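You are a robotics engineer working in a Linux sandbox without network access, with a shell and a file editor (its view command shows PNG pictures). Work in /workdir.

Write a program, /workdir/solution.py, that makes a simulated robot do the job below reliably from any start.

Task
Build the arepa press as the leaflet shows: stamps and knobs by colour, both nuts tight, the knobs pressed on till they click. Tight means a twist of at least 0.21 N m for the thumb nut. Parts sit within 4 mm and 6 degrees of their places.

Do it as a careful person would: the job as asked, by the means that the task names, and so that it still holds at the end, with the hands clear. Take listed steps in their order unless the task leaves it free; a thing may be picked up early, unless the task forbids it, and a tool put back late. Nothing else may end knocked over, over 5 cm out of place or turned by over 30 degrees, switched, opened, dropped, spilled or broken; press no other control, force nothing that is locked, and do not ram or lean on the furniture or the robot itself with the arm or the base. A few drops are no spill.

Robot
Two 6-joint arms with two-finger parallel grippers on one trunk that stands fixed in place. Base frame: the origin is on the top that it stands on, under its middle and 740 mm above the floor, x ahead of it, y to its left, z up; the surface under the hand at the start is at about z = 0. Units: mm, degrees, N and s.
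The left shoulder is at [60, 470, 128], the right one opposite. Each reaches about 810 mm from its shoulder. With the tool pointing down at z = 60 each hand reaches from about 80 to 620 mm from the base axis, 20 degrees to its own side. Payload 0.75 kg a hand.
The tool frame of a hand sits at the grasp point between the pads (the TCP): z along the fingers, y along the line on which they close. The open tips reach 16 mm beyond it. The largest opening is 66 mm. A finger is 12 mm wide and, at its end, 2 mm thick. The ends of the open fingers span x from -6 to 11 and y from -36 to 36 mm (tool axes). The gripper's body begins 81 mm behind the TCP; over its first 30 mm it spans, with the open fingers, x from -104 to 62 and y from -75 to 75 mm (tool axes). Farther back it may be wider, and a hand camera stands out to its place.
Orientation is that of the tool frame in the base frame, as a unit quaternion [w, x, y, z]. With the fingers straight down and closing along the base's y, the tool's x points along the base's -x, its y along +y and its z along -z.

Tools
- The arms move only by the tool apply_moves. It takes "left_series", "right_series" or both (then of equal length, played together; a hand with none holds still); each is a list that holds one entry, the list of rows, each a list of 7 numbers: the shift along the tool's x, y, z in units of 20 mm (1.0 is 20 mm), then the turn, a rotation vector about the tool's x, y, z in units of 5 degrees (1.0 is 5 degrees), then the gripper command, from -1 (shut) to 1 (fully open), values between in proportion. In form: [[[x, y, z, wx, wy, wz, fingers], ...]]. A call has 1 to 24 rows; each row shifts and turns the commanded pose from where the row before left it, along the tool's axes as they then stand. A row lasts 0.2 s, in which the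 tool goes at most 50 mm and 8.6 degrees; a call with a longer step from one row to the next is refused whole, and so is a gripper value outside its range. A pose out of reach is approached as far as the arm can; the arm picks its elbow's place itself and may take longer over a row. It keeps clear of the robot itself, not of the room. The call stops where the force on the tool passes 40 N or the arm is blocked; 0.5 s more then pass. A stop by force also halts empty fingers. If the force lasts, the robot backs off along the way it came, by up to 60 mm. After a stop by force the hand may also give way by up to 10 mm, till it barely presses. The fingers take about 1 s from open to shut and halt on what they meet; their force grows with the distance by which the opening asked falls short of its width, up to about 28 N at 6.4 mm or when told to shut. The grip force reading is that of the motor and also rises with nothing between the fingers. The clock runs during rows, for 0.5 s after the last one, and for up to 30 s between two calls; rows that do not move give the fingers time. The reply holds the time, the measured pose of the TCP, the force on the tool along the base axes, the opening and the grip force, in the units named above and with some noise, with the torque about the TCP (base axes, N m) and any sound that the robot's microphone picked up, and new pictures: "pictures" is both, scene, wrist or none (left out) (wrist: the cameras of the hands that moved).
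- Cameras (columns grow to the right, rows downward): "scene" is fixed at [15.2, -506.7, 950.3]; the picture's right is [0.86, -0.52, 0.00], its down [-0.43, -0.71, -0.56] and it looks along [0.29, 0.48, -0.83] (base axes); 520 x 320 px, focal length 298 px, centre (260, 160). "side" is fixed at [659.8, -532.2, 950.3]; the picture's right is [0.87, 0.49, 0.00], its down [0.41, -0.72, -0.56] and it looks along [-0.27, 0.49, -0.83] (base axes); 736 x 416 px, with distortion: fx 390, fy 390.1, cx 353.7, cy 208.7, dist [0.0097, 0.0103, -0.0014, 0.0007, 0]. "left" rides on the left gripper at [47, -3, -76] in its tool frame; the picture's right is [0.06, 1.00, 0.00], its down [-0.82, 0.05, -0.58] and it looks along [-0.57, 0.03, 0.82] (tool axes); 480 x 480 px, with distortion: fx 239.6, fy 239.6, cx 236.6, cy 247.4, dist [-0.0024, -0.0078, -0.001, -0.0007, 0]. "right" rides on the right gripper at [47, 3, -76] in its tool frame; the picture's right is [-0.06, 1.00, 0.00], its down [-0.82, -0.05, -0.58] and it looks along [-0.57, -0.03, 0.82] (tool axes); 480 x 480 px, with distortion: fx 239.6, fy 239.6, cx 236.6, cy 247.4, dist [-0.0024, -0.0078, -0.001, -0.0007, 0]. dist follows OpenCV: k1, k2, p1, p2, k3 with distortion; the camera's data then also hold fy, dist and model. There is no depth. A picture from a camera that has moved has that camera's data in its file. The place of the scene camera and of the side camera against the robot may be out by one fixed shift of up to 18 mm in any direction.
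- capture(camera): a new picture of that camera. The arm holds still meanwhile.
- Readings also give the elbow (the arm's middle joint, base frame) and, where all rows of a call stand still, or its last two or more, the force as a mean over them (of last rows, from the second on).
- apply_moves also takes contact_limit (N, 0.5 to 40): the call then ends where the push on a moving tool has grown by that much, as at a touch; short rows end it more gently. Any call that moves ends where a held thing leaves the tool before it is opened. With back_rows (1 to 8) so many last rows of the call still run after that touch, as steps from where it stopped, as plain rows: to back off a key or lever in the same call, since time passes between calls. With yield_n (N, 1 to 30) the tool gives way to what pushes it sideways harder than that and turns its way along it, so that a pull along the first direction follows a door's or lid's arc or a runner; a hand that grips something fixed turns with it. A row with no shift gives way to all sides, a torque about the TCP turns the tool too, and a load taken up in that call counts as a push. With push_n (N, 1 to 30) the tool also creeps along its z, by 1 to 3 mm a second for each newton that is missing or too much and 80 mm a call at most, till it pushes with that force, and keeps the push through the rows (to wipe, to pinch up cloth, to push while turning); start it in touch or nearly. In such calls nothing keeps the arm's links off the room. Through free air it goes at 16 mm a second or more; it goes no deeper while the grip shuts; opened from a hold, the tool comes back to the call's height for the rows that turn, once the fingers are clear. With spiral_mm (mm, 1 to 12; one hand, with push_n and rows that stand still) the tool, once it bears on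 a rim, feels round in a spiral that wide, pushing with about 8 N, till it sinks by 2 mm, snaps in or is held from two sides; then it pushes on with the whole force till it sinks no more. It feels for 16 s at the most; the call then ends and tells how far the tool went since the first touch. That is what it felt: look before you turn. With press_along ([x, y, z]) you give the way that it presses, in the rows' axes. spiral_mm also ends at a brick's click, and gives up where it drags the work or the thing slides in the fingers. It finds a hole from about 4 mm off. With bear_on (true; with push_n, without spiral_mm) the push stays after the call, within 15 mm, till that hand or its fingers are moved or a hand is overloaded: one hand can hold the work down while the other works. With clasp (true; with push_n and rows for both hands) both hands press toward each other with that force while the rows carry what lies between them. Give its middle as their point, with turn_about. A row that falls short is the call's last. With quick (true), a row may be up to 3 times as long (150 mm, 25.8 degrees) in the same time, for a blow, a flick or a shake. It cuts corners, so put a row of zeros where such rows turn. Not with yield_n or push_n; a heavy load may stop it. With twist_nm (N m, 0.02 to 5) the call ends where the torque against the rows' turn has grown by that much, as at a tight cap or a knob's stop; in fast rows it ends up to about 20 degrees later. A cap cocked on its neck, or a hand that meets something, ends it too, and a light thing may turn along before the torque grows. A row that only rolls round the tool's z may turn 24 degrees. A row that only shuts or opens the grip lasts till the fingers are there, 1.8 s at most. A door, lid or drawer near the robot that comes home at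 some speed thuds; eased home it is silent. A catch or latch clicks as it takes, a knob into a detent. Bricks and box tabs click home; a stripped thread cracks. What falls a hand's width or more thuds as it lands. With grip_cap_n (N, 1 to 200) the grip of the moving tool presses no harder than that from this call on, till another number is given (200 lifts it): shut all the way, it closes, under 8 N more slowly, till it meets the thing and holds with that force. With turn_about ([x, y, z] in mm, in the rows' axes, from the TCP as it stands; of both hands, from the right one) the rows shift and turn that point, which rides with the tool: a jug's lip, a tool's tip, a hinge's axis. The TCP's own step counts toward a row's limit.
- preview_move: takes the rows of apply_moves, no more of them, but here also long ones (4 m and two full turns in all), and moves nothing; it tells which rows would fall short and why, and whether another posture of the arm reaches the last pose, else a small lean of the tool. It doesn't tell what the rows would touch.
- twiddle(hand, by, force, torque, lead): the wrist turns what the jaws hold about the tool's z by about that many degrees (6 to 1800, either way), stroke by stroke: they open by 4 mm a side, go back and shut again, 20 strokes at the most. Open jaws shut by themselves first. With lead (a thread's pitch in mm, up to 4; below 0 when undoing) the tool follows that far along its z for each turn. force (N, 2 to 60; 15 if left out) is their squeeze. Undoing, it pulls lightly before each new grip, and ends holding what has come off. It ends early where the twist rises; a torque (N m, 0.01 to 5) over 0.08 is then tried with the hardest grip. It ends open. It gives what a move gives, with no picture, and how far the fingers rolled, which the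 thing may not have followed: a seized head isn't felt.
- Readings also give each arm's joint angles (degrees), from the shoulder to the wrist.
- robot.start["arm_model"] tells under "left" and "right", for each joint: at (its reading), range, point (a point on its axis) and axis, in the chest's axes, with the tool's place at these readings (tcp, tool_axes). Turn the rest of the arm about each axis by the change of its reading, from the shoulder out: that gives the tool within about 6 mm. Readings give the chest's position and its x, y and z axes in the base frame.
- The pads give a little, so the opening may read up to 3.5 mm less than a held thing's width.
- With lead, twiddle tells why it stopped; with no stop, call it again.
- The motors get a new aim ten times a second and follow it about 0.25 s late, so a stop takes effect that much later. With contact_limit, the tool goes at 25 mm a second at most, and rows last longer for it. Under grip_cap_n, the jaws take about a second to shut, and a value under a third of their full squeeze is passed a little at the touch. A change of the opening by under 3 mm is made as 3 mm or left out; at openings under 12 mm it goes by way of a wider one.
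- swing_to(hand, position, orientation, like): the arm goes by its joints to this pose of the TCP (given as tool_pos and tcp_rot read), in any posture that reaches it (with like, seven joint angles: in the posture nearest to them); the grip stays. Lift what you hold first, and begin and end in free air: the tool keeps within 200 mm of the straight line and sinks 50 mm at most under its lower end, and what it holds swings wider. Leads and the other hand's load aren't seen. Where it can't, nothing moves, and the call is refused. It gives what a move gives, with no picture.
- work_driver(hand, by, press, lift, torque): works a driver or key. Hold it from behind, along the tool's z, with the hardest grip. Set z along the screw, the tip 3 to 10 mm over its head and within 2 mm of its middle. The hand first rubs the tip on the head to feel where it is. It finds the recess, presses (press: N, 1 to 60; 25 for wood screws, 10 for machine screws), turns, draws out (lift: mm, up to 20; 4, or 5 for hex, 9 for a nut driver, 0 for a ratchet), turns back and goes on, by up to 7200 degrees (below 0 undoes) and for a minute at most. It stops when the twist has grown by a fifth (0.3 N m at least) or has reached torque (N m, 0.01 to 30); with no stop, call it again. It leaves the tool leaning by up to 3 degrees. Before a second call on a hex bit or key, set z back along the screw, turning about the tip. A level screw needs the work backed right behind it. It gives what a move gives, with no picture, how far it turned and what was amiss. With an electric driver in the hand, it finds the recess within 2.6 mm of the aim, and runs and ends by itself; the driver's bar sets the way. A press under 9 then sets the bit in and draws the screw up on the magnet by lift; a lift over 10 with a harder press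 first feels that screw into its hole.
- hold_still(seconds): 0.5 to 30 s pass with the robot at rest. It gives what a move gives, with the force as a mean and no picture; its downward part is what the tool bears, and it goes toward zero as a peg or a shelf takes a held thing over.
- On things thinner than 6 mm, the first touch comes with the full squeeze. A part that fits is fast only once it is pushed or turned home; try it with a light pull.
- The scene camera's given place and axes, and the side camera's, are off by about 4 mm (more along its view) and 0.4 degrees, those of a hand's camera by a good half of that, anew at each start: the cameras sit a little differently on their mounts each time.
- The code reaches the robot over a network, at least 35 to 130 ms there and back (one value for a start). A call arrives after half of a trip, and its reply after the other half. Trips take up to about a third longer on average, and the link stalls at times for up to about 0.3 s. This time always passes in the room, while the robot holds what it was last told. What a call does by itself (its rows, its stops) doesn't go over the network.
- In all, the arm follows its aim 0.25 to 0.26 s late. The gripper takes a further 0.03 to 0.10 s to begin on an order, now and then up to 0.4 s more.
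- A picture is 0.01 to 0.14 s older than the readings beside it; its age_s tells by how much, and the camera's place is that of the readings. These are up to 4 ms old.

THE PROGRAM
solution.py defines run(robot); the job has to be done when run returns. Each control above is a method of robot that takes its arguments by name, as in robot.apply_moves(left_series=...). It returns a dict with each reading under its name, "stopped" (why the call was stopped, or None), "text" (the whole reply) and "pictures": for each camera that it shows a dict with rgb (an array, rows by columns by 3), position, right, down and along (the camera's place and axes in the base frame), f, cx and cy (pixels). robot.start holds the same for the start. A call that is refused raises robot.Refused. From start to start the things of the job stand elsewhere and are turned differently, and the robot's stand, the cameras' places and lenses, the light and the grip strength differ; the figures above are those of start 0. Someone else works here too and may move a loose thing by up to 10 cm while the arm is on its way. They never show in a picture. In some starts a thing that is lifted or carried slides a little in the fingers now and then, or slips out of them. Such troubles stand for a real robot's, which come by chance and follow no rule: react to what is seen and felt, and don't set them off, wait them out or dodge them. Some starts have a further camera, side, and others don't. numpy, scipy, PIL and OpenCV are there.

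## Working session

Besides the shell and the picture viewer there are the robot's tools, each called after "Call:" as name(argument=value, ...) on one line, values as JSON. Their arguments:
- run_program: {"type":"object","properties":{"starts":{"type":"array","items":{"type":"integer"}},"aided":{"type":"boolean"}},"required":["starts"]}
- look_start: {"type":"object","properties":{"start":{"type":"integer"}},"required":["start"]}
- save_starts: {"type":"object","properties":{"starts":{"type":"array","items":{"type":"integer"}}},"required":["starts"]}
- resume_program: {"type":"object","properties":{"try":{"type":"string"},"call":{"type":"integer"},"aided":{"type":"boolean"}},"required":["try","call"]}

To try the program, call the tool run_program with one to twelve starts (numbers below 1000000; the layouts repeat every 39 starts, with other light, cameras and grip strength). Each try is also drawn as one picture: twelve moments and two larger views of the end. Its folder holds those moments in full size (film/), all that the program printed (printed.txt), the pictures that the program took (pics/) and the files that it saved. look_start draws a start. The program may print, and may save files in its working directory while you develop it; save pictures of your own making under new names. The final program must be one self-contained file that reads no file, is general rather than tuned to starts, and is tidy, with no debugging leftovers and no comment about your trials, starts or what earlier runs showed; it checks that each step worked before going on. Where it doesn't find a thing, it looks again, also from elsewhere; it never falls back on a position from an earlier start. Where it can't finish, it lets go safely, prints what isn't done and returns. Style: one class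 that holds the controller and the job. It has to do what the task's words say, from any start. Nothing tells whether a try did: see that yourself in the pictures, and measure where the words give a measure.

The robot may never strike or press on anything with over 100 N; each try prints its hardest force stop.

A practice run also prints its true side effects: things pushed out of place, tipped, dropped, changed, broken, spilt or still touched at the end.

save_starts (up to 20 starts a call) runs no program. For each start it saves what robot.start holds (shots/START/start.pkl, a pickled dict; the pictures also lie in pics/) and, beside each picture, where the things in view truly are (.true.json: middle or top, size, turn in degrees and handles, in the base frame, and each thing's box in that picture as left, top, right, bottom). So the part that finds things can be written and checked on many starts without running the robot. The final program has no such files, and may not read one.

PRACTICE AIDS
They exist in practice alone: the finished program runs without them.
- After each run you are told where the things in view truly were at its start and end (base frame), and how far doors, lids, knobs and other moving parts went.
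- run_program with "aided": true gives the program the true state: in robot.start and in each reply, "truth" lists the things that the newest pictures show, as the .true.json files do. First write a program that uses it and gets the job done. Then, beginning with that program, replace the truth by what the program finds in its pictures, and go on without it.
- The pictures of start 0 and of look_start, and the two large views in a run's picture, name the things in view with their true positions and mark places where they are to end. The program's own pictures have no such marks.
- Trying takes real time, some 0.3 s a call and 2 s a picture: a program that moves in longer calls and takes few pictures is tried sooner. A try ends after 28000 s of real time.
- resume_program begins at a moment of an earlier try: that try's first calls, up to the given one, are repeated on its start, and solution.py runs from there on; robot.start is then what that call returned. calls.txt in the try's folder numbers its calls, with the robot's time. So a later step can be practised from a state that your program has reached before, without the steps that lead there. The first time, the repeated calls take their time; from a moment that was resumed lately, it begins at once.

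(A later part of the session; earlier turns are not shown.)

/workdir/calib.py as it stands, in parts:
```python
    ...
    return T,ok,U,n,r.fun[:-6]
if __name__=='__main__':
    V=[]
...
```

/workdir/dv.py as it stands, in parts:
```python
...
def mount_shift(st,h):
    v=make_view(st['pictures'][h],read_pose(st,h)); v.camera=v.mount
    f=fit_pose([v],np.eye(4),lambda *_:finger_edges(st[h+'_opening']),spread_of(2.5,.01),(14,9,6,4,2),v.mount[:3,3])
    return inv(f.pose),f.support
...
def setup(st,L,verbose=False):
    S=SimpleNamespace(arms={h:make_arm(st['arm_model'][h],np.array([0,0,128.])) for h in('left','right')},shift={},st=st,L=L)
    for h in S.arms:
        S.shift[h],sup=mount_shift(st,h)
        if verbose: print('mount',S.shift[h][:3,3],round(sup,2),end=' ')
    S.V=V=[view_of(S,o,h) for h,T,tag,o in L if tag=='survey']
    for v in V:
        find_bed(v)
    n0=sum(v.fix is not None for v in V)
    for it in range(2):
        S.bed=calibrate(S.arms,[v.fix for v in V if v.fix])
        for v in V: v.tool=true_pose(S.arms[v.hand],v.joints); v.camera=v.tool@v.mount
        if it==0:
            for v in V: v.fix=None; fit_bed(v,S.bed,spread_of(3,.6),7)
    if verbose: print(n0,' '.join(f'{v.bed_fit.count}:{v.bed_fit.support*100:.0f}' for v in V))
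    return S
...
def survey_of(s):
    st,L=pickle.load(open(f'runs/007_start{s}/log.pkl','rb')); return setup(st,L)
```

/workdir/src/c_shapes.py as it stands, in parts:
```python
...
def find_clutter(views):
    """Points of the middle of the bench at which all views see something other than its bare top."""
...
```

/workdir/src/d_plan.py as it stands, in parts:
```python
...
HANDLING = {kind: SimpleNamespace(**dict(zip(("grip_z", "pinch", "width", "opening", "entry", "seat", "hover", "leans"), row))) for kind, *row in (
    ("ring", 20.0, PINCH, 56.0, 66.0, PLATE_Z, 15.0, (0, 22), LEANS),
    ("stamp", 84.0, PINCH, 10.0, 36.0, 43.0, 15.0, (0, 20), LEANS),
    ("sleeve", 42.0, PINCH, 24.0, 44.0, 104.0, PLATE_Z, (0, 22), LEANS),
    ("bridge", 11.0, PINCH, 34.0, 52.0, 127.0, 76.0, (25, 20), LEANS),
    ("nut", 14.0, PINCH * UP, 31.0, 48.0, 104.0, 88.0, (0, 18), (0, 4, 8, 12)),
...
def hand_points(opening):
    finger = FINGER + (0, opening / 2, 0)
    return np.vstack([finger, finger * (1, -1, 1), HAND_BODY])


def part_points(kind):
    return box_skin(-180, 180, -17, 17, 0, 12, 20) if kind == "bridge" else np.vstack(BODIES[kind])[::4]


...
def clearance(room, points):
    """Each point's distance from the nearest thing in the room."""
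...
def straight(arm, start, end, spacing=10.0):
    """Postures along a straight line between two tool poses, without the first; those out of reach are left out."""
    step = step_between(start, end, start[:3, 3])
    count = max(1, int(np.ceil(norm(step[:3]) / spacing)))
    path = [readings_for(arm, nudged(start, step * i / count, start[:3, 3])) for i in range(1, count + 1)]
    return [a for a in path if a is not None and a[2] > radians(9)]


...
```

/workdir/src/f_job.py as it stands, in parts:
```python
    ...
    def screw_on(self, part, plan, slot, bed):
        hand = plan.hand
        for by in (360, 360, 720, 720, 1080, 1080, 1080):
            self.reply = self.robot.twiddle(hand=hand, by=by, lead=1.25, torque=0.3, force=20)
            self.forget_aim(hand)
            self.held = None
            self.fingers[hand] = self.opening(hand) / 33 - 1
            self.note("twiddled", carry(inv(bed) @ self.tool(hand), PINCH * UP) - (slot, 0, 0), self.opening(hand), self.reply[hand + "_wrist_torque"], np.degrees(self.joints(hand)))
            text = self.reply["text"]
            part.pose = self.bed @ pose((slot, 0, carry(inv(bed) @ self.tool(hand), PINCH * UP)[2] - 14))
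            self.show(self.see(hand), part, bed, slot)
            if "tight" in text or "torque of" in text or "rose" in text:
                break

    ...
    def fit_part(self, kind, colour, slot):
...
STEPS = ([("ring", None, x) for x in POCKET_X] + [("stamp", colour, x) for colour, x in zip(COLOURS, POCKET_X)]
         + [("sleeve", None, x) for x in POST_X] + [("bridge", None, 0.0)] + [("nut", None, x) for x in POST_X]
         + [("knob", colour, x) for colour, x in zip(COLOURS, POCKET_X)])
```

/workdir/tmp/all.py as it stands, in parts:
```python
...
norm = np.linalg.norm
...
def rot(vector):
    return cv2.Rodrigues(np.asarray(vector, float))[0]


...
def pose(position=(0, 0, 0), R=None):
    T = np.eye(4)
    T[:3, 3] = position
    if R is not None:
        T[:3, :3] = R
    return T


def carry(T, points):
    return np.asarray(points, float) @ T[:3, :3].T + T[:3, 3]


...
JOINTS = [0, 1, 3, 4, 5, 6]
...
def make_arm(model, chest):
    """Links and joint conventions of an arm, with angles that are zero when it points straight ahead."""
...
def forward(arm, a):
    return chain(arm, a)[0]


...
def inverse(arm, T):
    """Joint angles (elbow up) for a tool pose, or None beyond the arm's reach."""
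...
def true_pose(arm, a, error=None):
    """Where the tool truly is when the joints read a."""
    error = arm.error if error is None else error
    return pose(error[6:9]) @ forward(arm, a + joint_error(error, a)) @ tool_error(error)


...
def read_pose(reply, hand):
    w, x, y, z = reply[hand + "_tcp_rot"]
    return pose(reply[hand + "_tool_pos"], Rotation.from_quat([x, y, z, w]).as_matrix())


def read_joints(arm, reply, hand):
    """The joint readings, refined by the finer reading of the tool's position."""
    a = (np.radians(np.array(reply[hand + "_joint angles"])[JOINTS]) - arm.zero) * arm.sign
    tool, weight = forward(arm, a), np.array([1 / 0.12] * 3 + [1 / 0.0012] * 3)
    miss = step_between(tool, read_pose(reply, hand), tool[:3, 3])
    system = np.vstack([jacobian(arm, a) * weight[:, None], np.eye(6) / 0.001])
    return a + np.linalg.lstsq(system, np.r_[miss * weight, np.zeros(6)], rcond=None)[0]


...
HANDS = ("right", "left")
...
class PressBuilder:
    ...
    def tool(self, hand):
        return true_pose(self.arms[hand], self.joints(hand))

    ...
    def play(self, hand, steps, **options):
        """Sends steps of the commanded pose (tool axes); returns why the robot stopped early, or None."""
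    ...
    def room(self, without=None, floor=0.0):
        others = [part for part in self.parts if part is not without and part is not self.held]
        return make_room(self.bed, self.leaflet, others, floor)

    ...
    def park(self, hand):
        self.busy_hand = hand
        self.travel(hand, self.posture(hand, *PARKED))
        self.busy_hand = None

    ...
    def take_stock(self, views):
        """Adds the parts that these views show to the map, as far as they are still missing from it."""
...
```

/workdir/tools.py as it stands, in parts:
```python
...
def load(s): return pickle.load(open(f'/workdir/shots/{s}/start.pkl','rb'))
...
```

```bash
cd /workdir && sed -i 's/if "tight" in text or "torque of" in text or "rose" in text:/if self.reply["stopped"]:/' src/f_job.py && ./mk && cat > mock.py <<'E'
from dv import *
import traceback,os,copy
class Fake:
    class Refused(Exception): pass
    def __init__(s,st):
        s.start=st; s.arms={h:make_arm(st['arm_model'][h],np.array([0,0,128.])) for h in HANDS}; s.C={h:read_pose(st,h) for h in HANDS}; s.o={k:v for k,v in st.items() if k!='pictures'}; s.t=0; s.n=0; s.width=0; s.trace=[]
    def apply_moves(s,**a):
        for h in HANDS:
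            if h+'_series' in a:
                rows=a[h+'_series'][0]; assert 1<=len(rows)<=24
                for r in rows:
                    assert norm(r[:3])*20<=50 and (norm(r[3:6])*5<=8.6 or norm(r[:5])<1e-9 and abs(r[5])*5<=24) and -1<=r[6]<=1,r
                    s.C[h]=s.C[h]@pose(np.array(r[:3])*20,rot(np.radians(np.array(r[3:6])*5))); s.t+=.2
                    j=inverse(s.arms[h],s.C[h]); assert j is not None,'out of reach'
                    s.check(h,j)
                s.t+=.5; s.n+=1; arm=s.arms[h]; j=j-s.b.lag[h]; T=forward(arm,j)
                J=np.zeros(7); J[JOINTS]=np.degrees(j*arm.sign+arm.zero); q=Rotation.from_matrix(T[:3,:3]).as_quat()
                s.o={**s.o,h+'_joint angles':J,h+'_tool_pos':T[:3,3],h+'_tcp_rot':q[[3,0,1,2]],h+'_opening':max((r[6]+1)*33,s.width-1 if r[6]<-.9 else 0),'stopped':None,'text':'click','time_s':s.t}
        return s.o
    def twiddle(s,**a): s.t+=30; return {**s.o,'stopped':'tight'}
    def check(s,h,j):
        b=s.b; T=true_pose(b.arms[h],j-b.lag[h]); P=carry(T,hand_points(s.o[h+'_opening'] if not b.held else HANDLING[b.held.kind].width))
        g=clearance(b.room(b.now),P).min()
        if g<b.least[0]: b.least=(round(g),s.n)
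        if b.held and carry(T@b.held.in_hand,(0,0,0))[2]>150:
            g=clearance(b.room(b.now),carry(T@b.held.in_hand,part_points(b.held.kind))).min()
            if g<b.least[0]: b.least=(round(g),s.n,'load')
class Mock(PressBuilder):
    def note(s,*a):
        if a[0]=='PLAN': print(f'{a[1][:3]}{a[5][0]}{a[6]}:{a[7]}{"" if a[8] else "R"}',end=' ')
        if a[0]=='TROUBLE': print(a,end=' ')
    def show(s,*a): pass
    def see(s,h): s.play(h,[np.zeros(6)]); return SimpleNamespace(tool=s.tool(h))
    def refind(s,p,v): s.now=p; s.robot.width=HANDLING[p.kind].width; return True
    def local_bed(s,v): return s.bed
    def measure_hold(s,p,v): pass
    def measure_fitted(s,p,v): return SimpleNamespace(pose=p.pose,support=1,count=50)
def world(n):
    f=f'tmp/world{n}.pkl'
    if not os.path.exists(f):
        S=survey_of(n); r=Fake(S.st); b=Mock(r); b.arms=S.arms; b.bed=S.bed; b.take_stock(S.V); pickle.dump(({k:v for k,v in S.st.items() if k!='pictures'},S.arms,b.bed,b.leaflet,b.parts,find_clutter(S.V)),open(f,'wb'))
    st,arms,bed,leaflet,parts,clutter=pickle.load(open(f,'rb')); r=Fake(st); b=r.b=Mock(r); b.arms,b.bed,b.leaflet,b.parts,b.clutter=arms,bed,leaflet,parts,clutter; b.now=None; b.least=(99,)
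    return r,b
if __name__=='__main__':
  for n in map(int,sys.argv[1:]):
    r,b=world(n); t0=time.time(); print(f'\n{n} ({len(b.parts)}):',end=' ')
    b.park('left'); b.park('right')
    for step in STEPS:
        b.least=(99,)
        try: b.fit_part(*step)
        except Exception as e: print('FAIL',step,repr(e),traceback.format_exc().split('\n')[-8:-2] if not isinstance(e,RuntimeError) else ''); break
        if b.least[0]<6: print('gap',b.least,end=' ')
    print('| calls',r.n,'sim',round(r.t),'cpu',round(time.time()-t0))
E
timeout 560 python mock.py 0 1 2 3 4 5 > tmp/m1.txt 2>&1 & timeout 560 python mock.py 6 7 8 9 10 11 > tmp/m2.txt 2>&1; wait; cat tmp/m1.txt tmp/m2.txt | cut -c1-900
```

```text
0 (17): rinl0:1.4 gap (0, 15) rinl0:0.3 gap (0, 34) rinr10:0.4 gap (0, 55) rinr0:1.1 gap (0, 74) star0:4.1R stal0:0.1 stal10:0.4 star10:1.4 stal0:4.3R star0:0.2 slel20:2.3 gap (5, 206) sler20:1.6 gap (5, 226) bril20:2.1 nutr35:9.5R nutl0:0.0 nutr20:5.8R nutr0:0.0 knol10:0.4 knor28:4.5 knol28:3.1 knor10:0.4 | calls 412 sim 1168 cpu 23

1 (17): rinl10:2.5 gap (0, 15) rinl10:0.7 gap (0, 35) rinr20:1.6 gap (0, 56) rinr0:1.4 gap (0, 74) star0:4.4R stal10:0.4 stal20:1.6 star10:0.8 stal0:4.1R star0:0.1 slel10:0.4 gap (4, 205) slel28:7.6R sler0:0.2 gap (4, 242) brir20:3.2 nutl12:5.3R nutl0:0.0 nutr28:10.7R nutr0:0.0 knol20:1.6 knor28:3.6 knol0:5.6R knor20:1.6 knor10:0.4 | calls 437 sim 1208 cpu 23

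2 (17): rinr28:4.1 gap (0, 17) rinr10:0.4 gap (0, 35) rinr0:0.4 gap (0, 54) rinr0:1.1 gap (0, 72) star28:3.1 stal0:4.5R star10:0.5 star0:0.0 stal0:4.3R star0:0.0 slel10:1.4 gap (4, 202) sler0:0.2 gap (4, 223) brir10:1.0 nutr12:8.9R nutl4:3.9 nutr4:1.8 knol20:2.7 knor10:1.4 knol10:4.6R knor0:0.2 knor0:0.7 | calls 404 sim 1153 cpu 25

3 (16): rinl0:1.1 gap (0, 14) rinr0:0.0 gap (0, 35) rinr0:0.0 gap (0, 55) FAIL ('ring', None, 108.0) AttributeError("'types.SimpleNamespace' object has no attribute 'given_mount'") ['  File "/workdir/tmp/all.py", line 1085, in survey', '    self.find_camera(hand, views)', '    ~~~~~~~~~~~~~~~~^^^^^^^^^^^^^', '  File "/workdir/tmp/all.py", line 1057, in find_camera', '    bare = SimpleNamespace(**{**vars(view), "camera": view.given_mount, "free": np.ones_like(view.free)})', '                                                      ^^^^^^^^^^^^^^^^']
| calls 81 sim 151 cpu 3

4 (17): rinr10:1.3 gap (0, 15) rinl28:5.9 gap (0, 37) rinr0:0.0 gap (0, 56) rinr0:0.9 gap (0, 76) star28:5.5 stal0:4.4R star10:0.4 star0:0.0 stal0:4.4R star10:0.4 slel28:4.4 gap (5, 206) sler0:0.4 gap (4, 228) brir0:0.9 nutr28:13.5R nutl4:5.1 nutr4:2.2 knol28:3.3 knor10:0.7 knol20:5.7R knor0:0.1 knor10:0.6 | calls 410 sim 1168 cpu 27

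5 (16): rinl0:5.6R rinr20:2.4 gap (0, 32) rinr10:0.4 gap (0, 50) rinr0:0.0 gap (0, 69) rinr20:3.7 gap (0, 88) star35:8.5 stal0:5.0R star10:1.0 star0:0.0 stal0:4.7R star10:0.7 slel10:1.4 gap (4, 217) FAIL ('sleeve', None, 162.0) AttributeError("'types.SimpleNamespace' object has no attribute 'given_mount'") ['  File "/workdir/tmp/all.py", line 1085, in survey', '    self.find_camera(hand, views)', '    ~~~~~~~~~~~~~~~~^^^^^^^^^^^^^', '  File "/workdir/tmp/all.py", line 1057, in find_camera', '    bare = SimpleNamespace(**{**vars(view), "camera": view.given_mount, "free": np.ones_like(view.free)})', '                                                      ^^^^^^^^^^^^^^^^']
| calls 243 sim 454 cpu 21

6 (17): rinl0:2.6 gap (0, 15) rinl20:2.5 gap (0, 35) rinr0:0.2 gap (0, 55) rinr0:1.8 gap (0, 74) star0:4.5R stal10:0.5 stal20:2.4 star10:0.4 stal0:4.0R star0:0.0 slel10:0.4 gap (5, 205) sler0:0.2 gap (4, 225) brir20:2.0 nutl20:6.7R nutl0:0.3 nutr4:4.4 knol10:1.4 knor20:3.0 knol0:4.7R knor10:0.6 knor0:0.1 | calls 405 sim 1145 cpu 23

7 (17): rinl0:0.9 gap (0, 14) rinl10:0.7 gap (0, 33) rinr10:0.4 gap (0, 54) rinr0:1.2 gap (0, 72) star35:11.7 stal20:1.6 star10:0.4 stal0:5.0R star10:1.0 slel0:0.2 gap (4, 188) sler20:1.7 gap (5, 208) brir20:2.4 nutr35:9.7R nutl0:0.0 nutr12:4.8R nutr0:0.0 knol10:0.4 knor28:3.1 knol35:6.4 knor0:0.2 | calls 388 sim 1127 cpu 21

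8 (17): rinl0:4.4R rinl20:6.5R rinr10:0.4 gap (0, 47) rinr0:0.0 gap (0, 66) rinr0:0.0 gap (0, 85) rinr0:1.0 gap (0, 105) star35:10.6 stal0:4.4R star10:0.4 star0:0.0 star20:2.0 slel28:4.2 gap (5, 215) sler0:0.4 gap (4, 236) brir0:0.5 nutr20:13.8R nutl4:6.3 gap (0, 286) nutr4:1.7 knol28:3.4 knor10:1.5 knol0:4.0R knor0:0.0 knor0:0.0 | calls 415 sim 1171 cpu 47

9 (17): rinr20:1.9 gap (0, 3) rinr20:1.6 gap (0, 38) rinr0:0.1 gap (0, 56) rinr0:0.9 gap (0, 74) star20:1.7 stal28:3.7 star0:0.0 stal0:4.1R star0:0.0 slel28:3.1 gap (5, 189) sler20:1.7 gap (5, 210) brir0:0.5 nutr20:6.7R nutl0:1.1 nutr0:0.1 knol20:1.6 knor10:0.5 knol20:6.3R knor0:0.0 knor0:0.0 | calls 391 sim 1142 cpu 21

10 (17): rinl20:3.6 gap (0, 15) rinl20:2.0 gap (0, 34) rinr10:0.5 gap (0, 55) rinr0:1.3 gap (0, 75) star0:5.5R stal10:1.4 stal28:3.3 star20:1.6 stal10:4.8R star10:0.4 slel10:0.4 gap (4, 206) sler0:0.4 gap (4, 226) brir28:7.4 ('TROUBLE', RuntimeError('no way was found to carry the nut')) ('TROUBLE', RuntimeError('no way was found to carry the nut')) ('TROUBLE', RuntimeError('no way was found to carry the nut')) ('TROUBLE', RuntimeError('no way was found to carry the nut')) ('TROUBLE', RuntimeError('no way was found to carry the nut')) ('TROUBLE', RuntimeError('no way was found to carry the nut')) ('TROUBLE', RuntimeError('no way was found to carry the nut')) FAIL ('nut', None, -162.0) RuntimeError('the nut could not be fitted') 
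| calls 249 sim 462 cpu 15

11 (17): rinr20:2.3 gap (0, 17) rinr10:0.4 gap (0, 36) rinr0:0.0 gap (0, 55) rinr0:1.3 gap (0, 75) star35:11.1 stal0:5.6R star20:1.6 star10:0.4 stal0:4.0R star0:0.0 slel20:1.6 gap (5, 205) sler0:0.4 gap (4, 226) brir10:1.4 nutr35:18.5R nutl8:7.0 nutr20:5.6R nutr0:0.0 knol28:3.2 knor20:1.6 knol0:4.4R knor10:0.4 knor0:0.0 | calls 423 sim 1188 cpu 23
```

Call:
run_program(starts=[0,3,6,9], aided=true)

```text
start 0: the program ran to its end; ended at 1384 s after 451 calls; force stops 0; side effects: none; picture: runs/012_start0/film.png
truly, at the start (base frame, mm): arepa press bed middle [387.0, 14.0, 52.0], turned -90.0 degrees; mould ring middle [194.0, -387.0, 14.0], turned 111.0 degrees; yellow dough stamp middle [322.0, -366.0, 56.0], turned -45.0 degrees; mould ring middle [150.0, 39.0, 14.0], turned -46.0 degrees; red dough stamp middle [308.0, 297.0, 56.0], turned 58.0 degrees; mould ring middle [445.0, -293.0, 14.0], turned 0.0 degrees; green dough stamp middle [327.0, -489.0, 56.0], turned 97.0 degrees; mould ring middle [233.0, 400.0, 14.0], turned 136.0 degrees; blue dough stamp middle [328.0, 387.0, 56.0], turned 92.0 degrees; guide bridge middle [286.0, -50.0, 18.0], turned -90.0 degrees; spacer sleeve middle [641.0, 242.0, 28.0], turned 8.0 degrees; spacer sleeve middle [575.0, -190.0, 28.0], turned -130.0 degrees; yellow palm knob middle [602.0, 321.0, 15.0], turned -96.0 degrees; red palm knob middle [496.0, -386.0, 15.0], turned 80.0 degrees; green palm knob middle [486.0, 279.0, 15.0], turned 55.0 degrees; blue palm knob middle [579.0, -280.0, 15.0], turned 172.0 degrees
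truly, at the end (base frame, mm): arepa press bed middle [387.0, 14.0, 52.0], turned -90.0 degrees; mould ring middle [389.0, -94.0, 29.0], turned 145.0 degrees; yellow dough stamp middle [389.0, 122.0, 71.0], turned 23.0 degrees; mould ring middle [390.0, 51.0, 29.0], turned -20.0 degrees; red dough stamp middle [390.0, 50.0, 71.0], turned 41.0 degrees; mould ring middle [389.0, -23.0, 29.0], turned 27.0 degrees; green dough stamp middle [389.0, -22.0, 71.0], turned 162.0 degrees; mould ring middle [388.0, 122.0, 29.0], turned 142.0 degrees; blue dough stamp middle [390.0, -94.0, 71.0], turned 9.0 degrees; guide bridge middle [390.0, 13.0, 82.0], turned -90.0 degrees; spacer sleeve middle [389.0, 176.0, 49.0], turned -32.0 degrees; spacer sleeve middle [390.0, -148.0, 49.0], turned -100.0 degrees; yellow palm knob middle [602.0, 321.0, 15.0], turned -96.0 degrees; red palm knob middle [496.0, -386.0, 15.0], turned 80.0 degrees; green palm knob middle [486.0, 279.0, 15.0], turned 55.0 degrees; blue palm knob middle [579.0, -280.0, 15.0], turned 172.0 degrees
failed in step 12 Refused('1.003030303030303 is not a number from -1 to 1')

start 3: the program ran to its end; ended at 1859 s after 593 calls; force stops 2, the hardest at 40 N; side effects: none; picture: runs/012_start3/film.png
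truly, at the start (base frame, mm): arepa press bed middle [305.0, -90.0, 52.0], turned -89.0 degrees; mould ring middle [295.0, -426.0, 14.0], turned -179.0 degrees; yellow dough stamp middle [211.0, -521.0, 56.0], turned 144.0 degrees; mould ring middle [6.0, 153.0, 14.0], turned 4.0 degrees; red dough stamp middle [186.0, 168.0, 56.0], turned 70.0 degrees; mould ring middle [515.0, -403.0, 14.0], turned 31.0 degrees; green dough stamp middle [330.0, -567.0, 56.0], turned 79.0 degrees; mould ring middle [407.0, 99.0, 14.0], turned -179.0 degrees; blue dough stamp middle [362.0, 261.0, 56.0], turned 73.0 degrees; guide bridge middle [95.0, -108.0, 17.0], turned -86.0 degrees; spacer sleeve middle [255.0, 217.0, 28.0], turned 98.0 degrees; spacer sleeve middle [431.0, -157.0, 28.0], turned 93.0 degrees; yellow palm knob middle [556.0, 187.0, 15.0], turned 98.0 degrees; red palm knob middle [410.0, -371.0, 15.0], turned -58.0 degrees; green palm knob middle [344.0, 182.0, 15.0], turned 39.0 degrees; blue palm knob middle [223.0, -325.0, 15.0], turned -64.0 degrees
truly, at the end (base frame, mm): arepa press bed middle [292.0, -89.0, 52.0], turned -86.0 degrees; mould ring middle [302.0, -196.0, 29.0], turned -129.0 degrees; yellow dough stamp middle [285.0, 19.0, 71.0], turned -154.0 degrees; mould ring middle [285.0, 20.0, 29.0], turned -28.0 degrees; red dough stamp middle [291.0, -53.0, 71.0], turned 76.0 degrees; mould ring middle [297.0, -124.0, 29.0], turned 78.0 degrees; green dough stamp middle [297.0, -124.0, 71.0], turned 156.0 degrees; mould ring middle [291.0, -53.0, 29.0], turned 153.0 degrees; blue dough stamp middle [302.0, -196.0, 71.0], turned -1.0 degrees; guide bridge middle [294.0, -89.0, 82.0], turned -86.0 degrees; spacer sleeve middle [282.0,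 73.0, 49.0], turned 86.0 degrees; spacer sleeve middle [306.0, -250.0, 49.0], turned 129.0 degrees; yellow palm knob middle [493.0, -126.0, 18.0], turned 24.0 degrees; red palm knob middle [390.0, 50.0, 18.0], turned -110.0 degrees; green palm knob middle [365.0, -100.0, 20.0], turned -93.0 degrees; blue palm knob middle [450.0, -178.0, 18.0], turned -158.0 degrees
all steps done

start 6: the program ran to its end; ended at 1380 s after 422 calls; force stops 0; side effects: none; picture: runs/012_start6/film.png
truly, at the start (base frame, mm): arepa press bed middle [406.0, -42.0, 52.0], turned -93.0 degrees; mould ring middle [115.0, -166.0, 14.0], turned 162.0 degrees; yellow dough stamp middle [285.0, -219.0, 56.0], turned -28.0 degrees; mould ring middle [542.0, 377.0, 14.0], turned 47.0 degrees; red dough stamp middle [145.0, 228.0, 56.0], turned 176.0 degrees; mould ring middle [378.0, -432.0, 14.0], turned 27.0 degrees; green dough stamp middle [489.0, -427.0, 56.0], turned -68.0 degrees; mould ring middle [447.0, 319.0, 14.0], turned 146.0 degrees; blue dough stamp middle [351.0, 307.0, 56.0], turned 150.0 degrees; guide bridge middle [262.0, 31.0, 18.0], turned -93.0 degrees; spacer sleeve middle [278.0, 282.0, 28.0], turned 150.0 degrees; spacer sleeve middle [464.0, -294.0, 28.0], turned 78.0 degrees; yellow palm knob middle [336.0, 388.0, 15.0], turned 88.0 degrees; red palm knob middle [636.0, -341.0, 15.0], turned -157.0 degrees; green palm knob middle [393.0, 207.0, 15.0], turned -131.0 degrees; blue palm knob middle [512.0, -212.0, 15.0], turned 4.0 degrees
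truly, at the end (base frame, mm): arepa press bed middle [403.0, -42.0, 52.0], turned -93.0 degrees; mould ring middle [404.0, -78.0, 29.0], turned 129.0 degrees; yellow dough stamp middle [412.0, 65.0, 71.0], turned 31.0 degrees; mould ring middle [413.0, 65.0, 29.0], turned -7.0 degrees; red dough stamp middle [408.0, -7.0, 71.0], turned -168.0 degrees; mould ring middle [400.0, -150.0, 29.0], turned 44.0 degrees; green dough stamp middle [404.0, -79.0, 71.0], turned -26.0 degrees; mould ring middle [408.0, -7.0, 29.0], turned 99.0 degrees; blue dough stamp middle [399.0, -150.0, 71.0], turned 60.0 degrees; guide bridge middle [406.0, -43.0, 82.0], turned -93.0 degrees; spacer sleeve middle [415.0, 119.0, 49.0], turned 125.0 degrees; spacer sleeve middle [396.0, -204.0, 49.0], turned 124.0 degrees; yellow palm knob middle [336.0, 388.0, 15.0], turned 88.0 degrees; red palm knob middle [636.0, -341.0, 15.0], turned -157.0 degrees; green palm knob middle [393.0, 207.0, 15.0], turned -131.0 degrees; blue palm knob middle [512.0, -212.0, 15.0], turned 4.0 degrees
failed in step 12 Refused('1.003030303030303 is not a number from -1 to 1')

start 9: the program ran to its end; ended at 1291 s after 625 calls; force stops 0; side effects: none; picture: runs/012_start9/film.png
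truly, at the start (base frame, mm): arepa press bed middle [394.0, -98.0, 52.0], turned -89.0 degrees; mould ring middle [279.0, -351.0, 14.0], turned 59.0 degrees; yellow dough stamp middle [291.0, -489.0, 56.0], turned 55.0 degrees; mould ring middle [246.0, 111.0, 14.0], turned 81.0 degrees; red dough stamp middle [384.0, 197.0, 56.0], turned 106.0 degrees; mould ring middle [469.0, -333.0, 14.0], turned -101.0 degrees; green dough stamp middle [378.0, -541.0, 56.0], turned -36.0 degrees; mould ring middle [105.0, 126.0, 14.0], turned -180.0 degrees; blue dough stamp middle [472.0, 294.0, 56.0], turned 119.0 degrees; guide bridge middle [209.0, -115.0, 14.0], turned -120.0 degrees; spacer sleeve middle [524.0, 26.0, 28.0], turned -152.0 degrees; spacer sleeve middle [570.0, -146.0, 28.0], turned -73.0 degrees; yellow palm knob middle [464.0, 151.0, 15.0], turned 7.0 degrees; red palm knob middle [529.0, -500.0, 15.0], turned -154.0 degrees; green palm knob middle [565.0, 88.0, 15.0], turned 80.0 degrees; blue palm knob middle [548.0, -342.0, 15.0], turned -139.0 degrees
truly, at the end (base frame, mm): arepa press bed middle [394.0, -98.0, 52.0], turned -89.0 degrees; mould ring middle [397.0, -135.0, 29.0], turned 92.0 degrees; yellow dough stamp middle [396.0, 9.0, 71.0], turned 115.0 degrees; mould ring middle [396.0, -62.0, 29.0], turned 61.0 degrees; red dough stamp middle [397.0, -63.0, 71.0], turned 79.0 degrees; mould ring middle [399.0, -207.0, 29.0], turned 117.0 degrees; green dough stamp middle [398.0, -136.0, 71.0], turned 26.0 degrees; mould ring middle [395.0, 10.0, 29.0], turned 114.0 degrees; blue dough stamp middle [272.0, 9.0, 37.0], turned 16.0 degrees; guide bridge middle [209.0, -115.0, 14.0], turned -120.0 degrees; spacer sleeve middle [524.0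, 26.0, 28.0], turned -152.0 degrees; spacer sleeve middle [570.0, -146.0, 28.0], turned -73.0 degrees; yellow palm knob middle [464.0, 151.0, 15.0], turned 7.0 degrees; red palm knob middle [529.0, -500.0, 15.0], turned -154.0 degrees; green palm knob middle [565.0, 88.0, 15.0], turned 80.0 degrees; blue palm knob middle [548.0, -342.0, 15.0], turned -139.0 degrees
failed in step 7 RuntimeError('the stamp could not be fitted')
```

```bash
cd /workdir; for s in 0 3 6 9; do grep STATE runs/012_start$s/notes.txt | tail -1; done; grep -v -e line_up -e refind -e "before grip" runs/012_start0/notes.txt | cut -c1-200 | sed 's/  */ /g' | head -150
```

```text
   410 STATE 12 t 1164.9 real 1318
   592 STATE 17 t 1855.2 real 2521
   390 STATE 12 t 870.2 real 831
   230 STATE 7 t 468.9 real 412
 60 found 17 True 18
 60 STATE 0 t 116.3 real 90
 60 PLAN ring None -108.0 [230.5 403.2 0. ] left 0 1.4 True
 68 gripped 54.7 27.9
 72 bed 99 0.8 [-1. -0. -0.1 0.1 -0. -0.1]
 72 hold 118 0.75 [ 0.1 0.1 1.9 0.4 -1.1 0. ]
 72 est [-1. -0.9 49.3] true [-1. -2. 51.] tilt 1 
 75 lined [ 1.7 0.8 26.2]
 76 sunk [ 0.1 0.2 15.7] [-3.1, 4.0, 5.4]
 77 down [-0. 1.5 14.5] [2.5, -3.7, 2.0]
 78 wiggled [-0.1 1.2 13.5] [10.0, -10.7, 7.3]
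 82 bed 139 0.96 [-1. 0. 0. 0.2 -0.1 -0.1]
 82 home 123 0.8 [-0.6 1.2 0.7] 0.25
 82 est [-0.5 1.2 29.7] true [ 0. 0. 29.] tilt 0 
 84 bed 139 0.96 [-1. 0. 0. 0.2 -0.1 -0.1]
 84 bed 209 0.99 [ 0.1 -0.2 0. -0.1 0.3 -0.2]
 84 home 235 0.75 [-0.3 1.6 0.1] 0.87
 84 est [-0.1 1.5 29.1] true [ 0. 0. 29.] tilt 0 
 84 STATE 1 t 172.4 real 138
 84 PLAN ring None -36.0 [152. 40.7 0. ] left 0 0.4 True
 91 gripped 54.3 27.6
 95 bed 115 0.86 [-1.3 0.1 0.3 0. -0. -0.1]
 95 hold 116 0.78 [ 0.5 -0. 3. 0.6 -2.2 0. ]
 95 est [ 3.3 3. 52.8] true [ 4. 3. 55.] tilt 1 
 98 lined [-0. 0.2 25.2]
 99 sunk [-0.9 -0.5 16. ] [-4.8, 3.4, 4.7]
 100 down [-0.6 0.4 13.7] [10.3, -13.3, 6.1]
 101 wiggled [ 0.4 0.9 13.4] [10.9, -13.8, 7.8]
 105 bed 151 0.94 [-0.8 0.2 0.2 0. -0.1 -0.1]
 105 home 123 0.84 [-0.1 1.5 0.5] 0.74
 105 est [ 0.1 1.6 29.5] true [ 1. 1. 29.] tilt 0 
 107 bed 151 0.94 [-0.8 0.2 0.2 0. -0.1 -0.1]
 107 bed 217 0.97 [-0.1 0.1 0.2 -0.1 0.2 -0.1]
 107 home 234 0.79 [ 0.4 1.6 -0.6] 0.8
 107 est [ 0.5 1.7 28.4] true [ 1. 1. 29.] tilt 0 
 107 STATE 2 t 218.6 real 183
 107 PLAN ring None 36.0 [ 450.2 -288. 0. ] right 10 0.4 True
 116 gripped 55.1 28.3
 120 bed 113 0.87 [-0.4 0.4 1. -0.1 -0.1 -0.2]
 120 hold 117 0.82 [ 0.2 0.1 0.3 0.1 -2.6 -0. ]
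 120 est [-1.3 1.7 54.2] true [-1. 1. 56.] tilt 1 
 123 lined [-0.9 -0.2 25.9]
 124 sunk [ 0.6 -0.1 16.9] [-8.1, -12.6, 3.2]
 125 down [-0.6 1.6 13.4] [9.2, 12.0, 5.4]
 126 wiggled [-0.6 1.5 12.9] [2.9, 6.2, 4.4]
 130 bed 128 0.95 [-0.2 0.9 0.4 -0.2 -0.1 -0.2]
 130 home 117 0.76 [ 1.2 -0.1 -0.1] 6.02
 130 est [ 0.1 1. 28.8] true [ 0. 1. 29.] tilt 0 
 130 STATE 3 t 266.3 real 227
 130 PLAN ring None 108.0 [ 199.9 -384.5 0. ] right 0 1.1 True
 137 gripped 55.1 28.1
 141 bed 101 0.84 [-0.4 1. 0.7 -0. -0.3 -0.1]
 141 hold 119 0.82 [ 0.2 0.2 0.9 0.8 -2.3 0. ]
 141 est [ 0.3 1.6 56. ] true [ 0. 2. 57.] tilt 1 
 145 lined [-1.2 1.6 27.2]
 146 sunk [ 1.3 -0.3 13.8] [-10.3, -11.3, 3.7]
 147 down [-0.2 0.7 13.2] [9.0, 10.1, 9.1]
 148 wiggled [ 0.1 0.9 13.2] [-1.2, -1.2, 2.7]
 152 bed 119 0.96 [-0.4 0.9 0.9 -0.1 -0.3 -0.1]
 152 home 123 0.67 [ 1.1 -0. -2. ] 4.25
 152 est [ 0.5 0.8 27. ] true [ 0. 1. 29.] tilt 0 
 152 STATE 4 t 312.4 real 272
 152 PLAN stamp yellow -108.0 [ 328. -362.8 0. ] right 0 4.0 False
 160 gripped 8.7 28.1
 164 hold 74 0.93 [ 1.5 -0. -1.3 0. -0.7 0. ]
 168 PLAN stamp yellow -108.0 [224.2 0.9 0. ] left 0 0.0 True
 179 gripped 8.7 28.5
 183 bed 135 0.99 [-0.5 0.3 -0.1 -0. -0. -0.1]
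 183 hold 70 0.83 [-0.5 0. -0.7 0.1 1. 0. ]
 183 est [ -0.8 1.1 116.6] true [ -1. 0. 114.] tilt 0 
 185 lined [ 0.6 0.1 47.6]
 186 sunk [-2. -1.8 33.1] [-1.0, 0.0, 3.1]
 187 down [ 1.7 1.3 17.3] [3.2, -3.7, 15.4]
 191 bed 145 1.0 [-0.4 0.2 -0.1 0. -0. -0.1]
 191 home 70 0.94 [ 0.3 0.9 -4.9] 0.54
 191 est [ 0.3 0.4 66. ] true [ 0. 0. 71.] tilt 0 
 191 STATE 5 t 391.7 real 339
 191 PLAN stamp red -36.0 [307.7 302.1 0. ] left 10 0.4 True
 199 gripped 8.7 28.0
 203 bed 139 1.0 [-0.6 0.1 0. -0.2 -0.1 -0.1]
 203 hold 89 0.87 [ 1.3 -0.2 -2. 0.2 -0.5 -0. ]
 203 est [ -3.5 -0.8 118. ] true [ -3. -1. 117.] tilt 1 
 204 lined [ 0.6 0.8 49. ]
 205 sunk [-1.6 0.1 35.7] [1.0, -1.8, 4.1]
 206 down [-0.2 1.2 16.2] [6.0, -8.0, 14.8]
 210 bed 142 1.0 [-0.8 0.4 0.2 -0.1 -0.2 -0.1]
 210 home 71 0.93 [ 0.6 2.4 -5.7] 0.68
 210 est [ 0.1 1.9 65.3] true [-1. 2. 71.] tilt 0 
 210 STATE 6 t 425.5 real 371
 210 PLAN stamp green 36.0 [ 335.2 -485.6 0. ] right 10 1.4 True
 219 gripped 8.7 27.5
 223 bed 137 1.0 [-0.5 1.1 0.3 -0.1 -0.3 0.1]
 223 hold 90 0.86 [ 1.4 0. -2.2 0. -0.6 -0. ]
 223 est [ 1.7 2.3 116.3] true [ 1. 3. 115.] tilt 1 
 225 lined [ 0.3 0.4 46.6]
 226 sunk [ 1.1 -0.2 45.4] [5.5, 8.9, 1.1]
 !! 227 apply_moves the right tool went since the first touch: [-0.5, -2.8, -3.8]
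 227 spiral [-1.6 3.7 12.2] [-3.0, -8.9, 11.3]
 228 down [ 2.3 0.3 11.7] [-9.1, -17.4, 11.4]
 232 bed 112 1.0 [-0.7 1.2 0.3 -0.2 -0.3 -0.1]
 232 home 76 0.92 [ 0.3 1.6 -5.4] 0.36
 232 est [ 0. 1.4 65.6] true [ 2. 0. 71.] tilt 0 
 232 STATE 7 t 486.9 real 463
 232 PLAN stamp blue 108.0 [326.4 391.4 0. ] left 0 4.2 False
 241 gripped 8.7 27.9
 245 hold 80 0.94 [ 2.1 -0.1 3.9 -0.1 -0.5 -0. ]
 249 PLAN stamp blue 108.0 [226. -2.2 0. ] right 0 0.2 True
 261 gripped 8.7 28.2
 265 bed 131 0.98 [-0.6 0.9 0.3 -0.1 -0.2 -0.1]
 265 hold 76 0.89 [ 1.7 -0.2 -0.8 0.3 -0.9 -0. ]
 265 est [ 0.4 -3.2 114.2] true [ -1. -2. 110.] tilt 1 
 268 lined [-0.4 0.3 48.2]
 269 sunk [ 2.4 -2.1 32.1] [-3.8, -4.9, 0.2]
 270 down [-0.8 0.2 19.1] [7.2, 7.1, 12.9]
 271 wiggled [-1.1 0.5 18.6] [7.6, 8.1, 15.2]
 272 down [-1.1 0.3 18.6] [-5.4, -6.6, 2.9]
 273 wiggled [-0.8 0.6 18.4] [4.6, 6.9, 14.8]
 274 down [-0.8 0.6 18.4] [-3.6, -6.6, 4.1]
 275 wiggled [-0.9 0.7 17.9] [5.3, 5.9, 13.5]
 279 bed 135 0.99 [-0. 0.8 0.5 -0.1 -0.2 0. ]
 279 home 70 0.91 [-0.7 0.5 -3.4] 0.33
 279 est [-0.5 0.8 67.6] true [-2. 1. 71.] tilt 0 
 279 STATE 8 t 585.0 real 566
 279 PLAN sleeve None -162.0 [641.1 249.4 0. ] left 20 2.4 True
 287 gripped 22.0 28.1
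 291 bed 147 1.0 [-0.6 -0.1 -0.3 -0. 0. -0.1]
 291 hold 59 0.95 [ 0.6 -0.1 -1.7 -0.2 -1.5 0. ]
 291 est [ -0.6 -0.8 153.3] true [ 0. -2. 154.] tilt 0 
 292 lined [ 0.4 0.3 110.8]
 293 sunk [-1.3 -0.1 95.3] [-5.4, 2.7, 1.3]
 294 down [ 0. 0.4 50.3] [0.6, 0.2, 6.0]
 295 wiggled [-0.9 0.5 36.6] [9.6, -7.3, -1.0]
 296 down [ 0.5 1.2 20. ] [-4.6, 4.6, 8.5]
 300 bed 91 0.97 [-0.5 -0.1 -0. 0. 0.1 -0.1]
 300 home 71 0.77 [ 1.8 2.4 -3.6] 0.21
 300 est [ 1.7 2.5 44.9] true [ 0. 0. 49.] tilt 0 
 300 STATE 9 t 629.6 real 618
 300 PLAN sleeve None 162.0 [ 581.7 -182.6 0. ] right 20 1.6 True
 308 gripped 21.3 28.2
 311 bed 128 1.0 [-0.1 0.5 0.8 -0.1 -0.1 -0.1]
 311 hold 57 0.98 [-0.2 0.1 -2.3 0.1 -1.4 -0. ]
 311 est [ -0.2 -2.9 150.9] true [ 1. -2. 152.] tilt 1 
 312 lined [ 0.3 0.4 108.6]
 313 sunk [-0.6 0.5 96. ] [3.2, 2.3, 6.6]
 314 down [-0.7 0.9 48.4] [2.1, 3.3, 5.5]
 315 wiggled [-0.6 1. 33.7] [11.2, 11.5, 0.2]
 316 down [-1.7 1.3 19.6] [-0.7, -3.0, 17.1]
 320 bed 86 0.98 [0. 0.2 0.7 0.1 0.1 0. ]
 320 home 73 0.85 [-2.9 2.1 -4.3] 0.32
 320 est [-3. 2. 44.2] true [ 0. 1. 49.] tilt 0 
```

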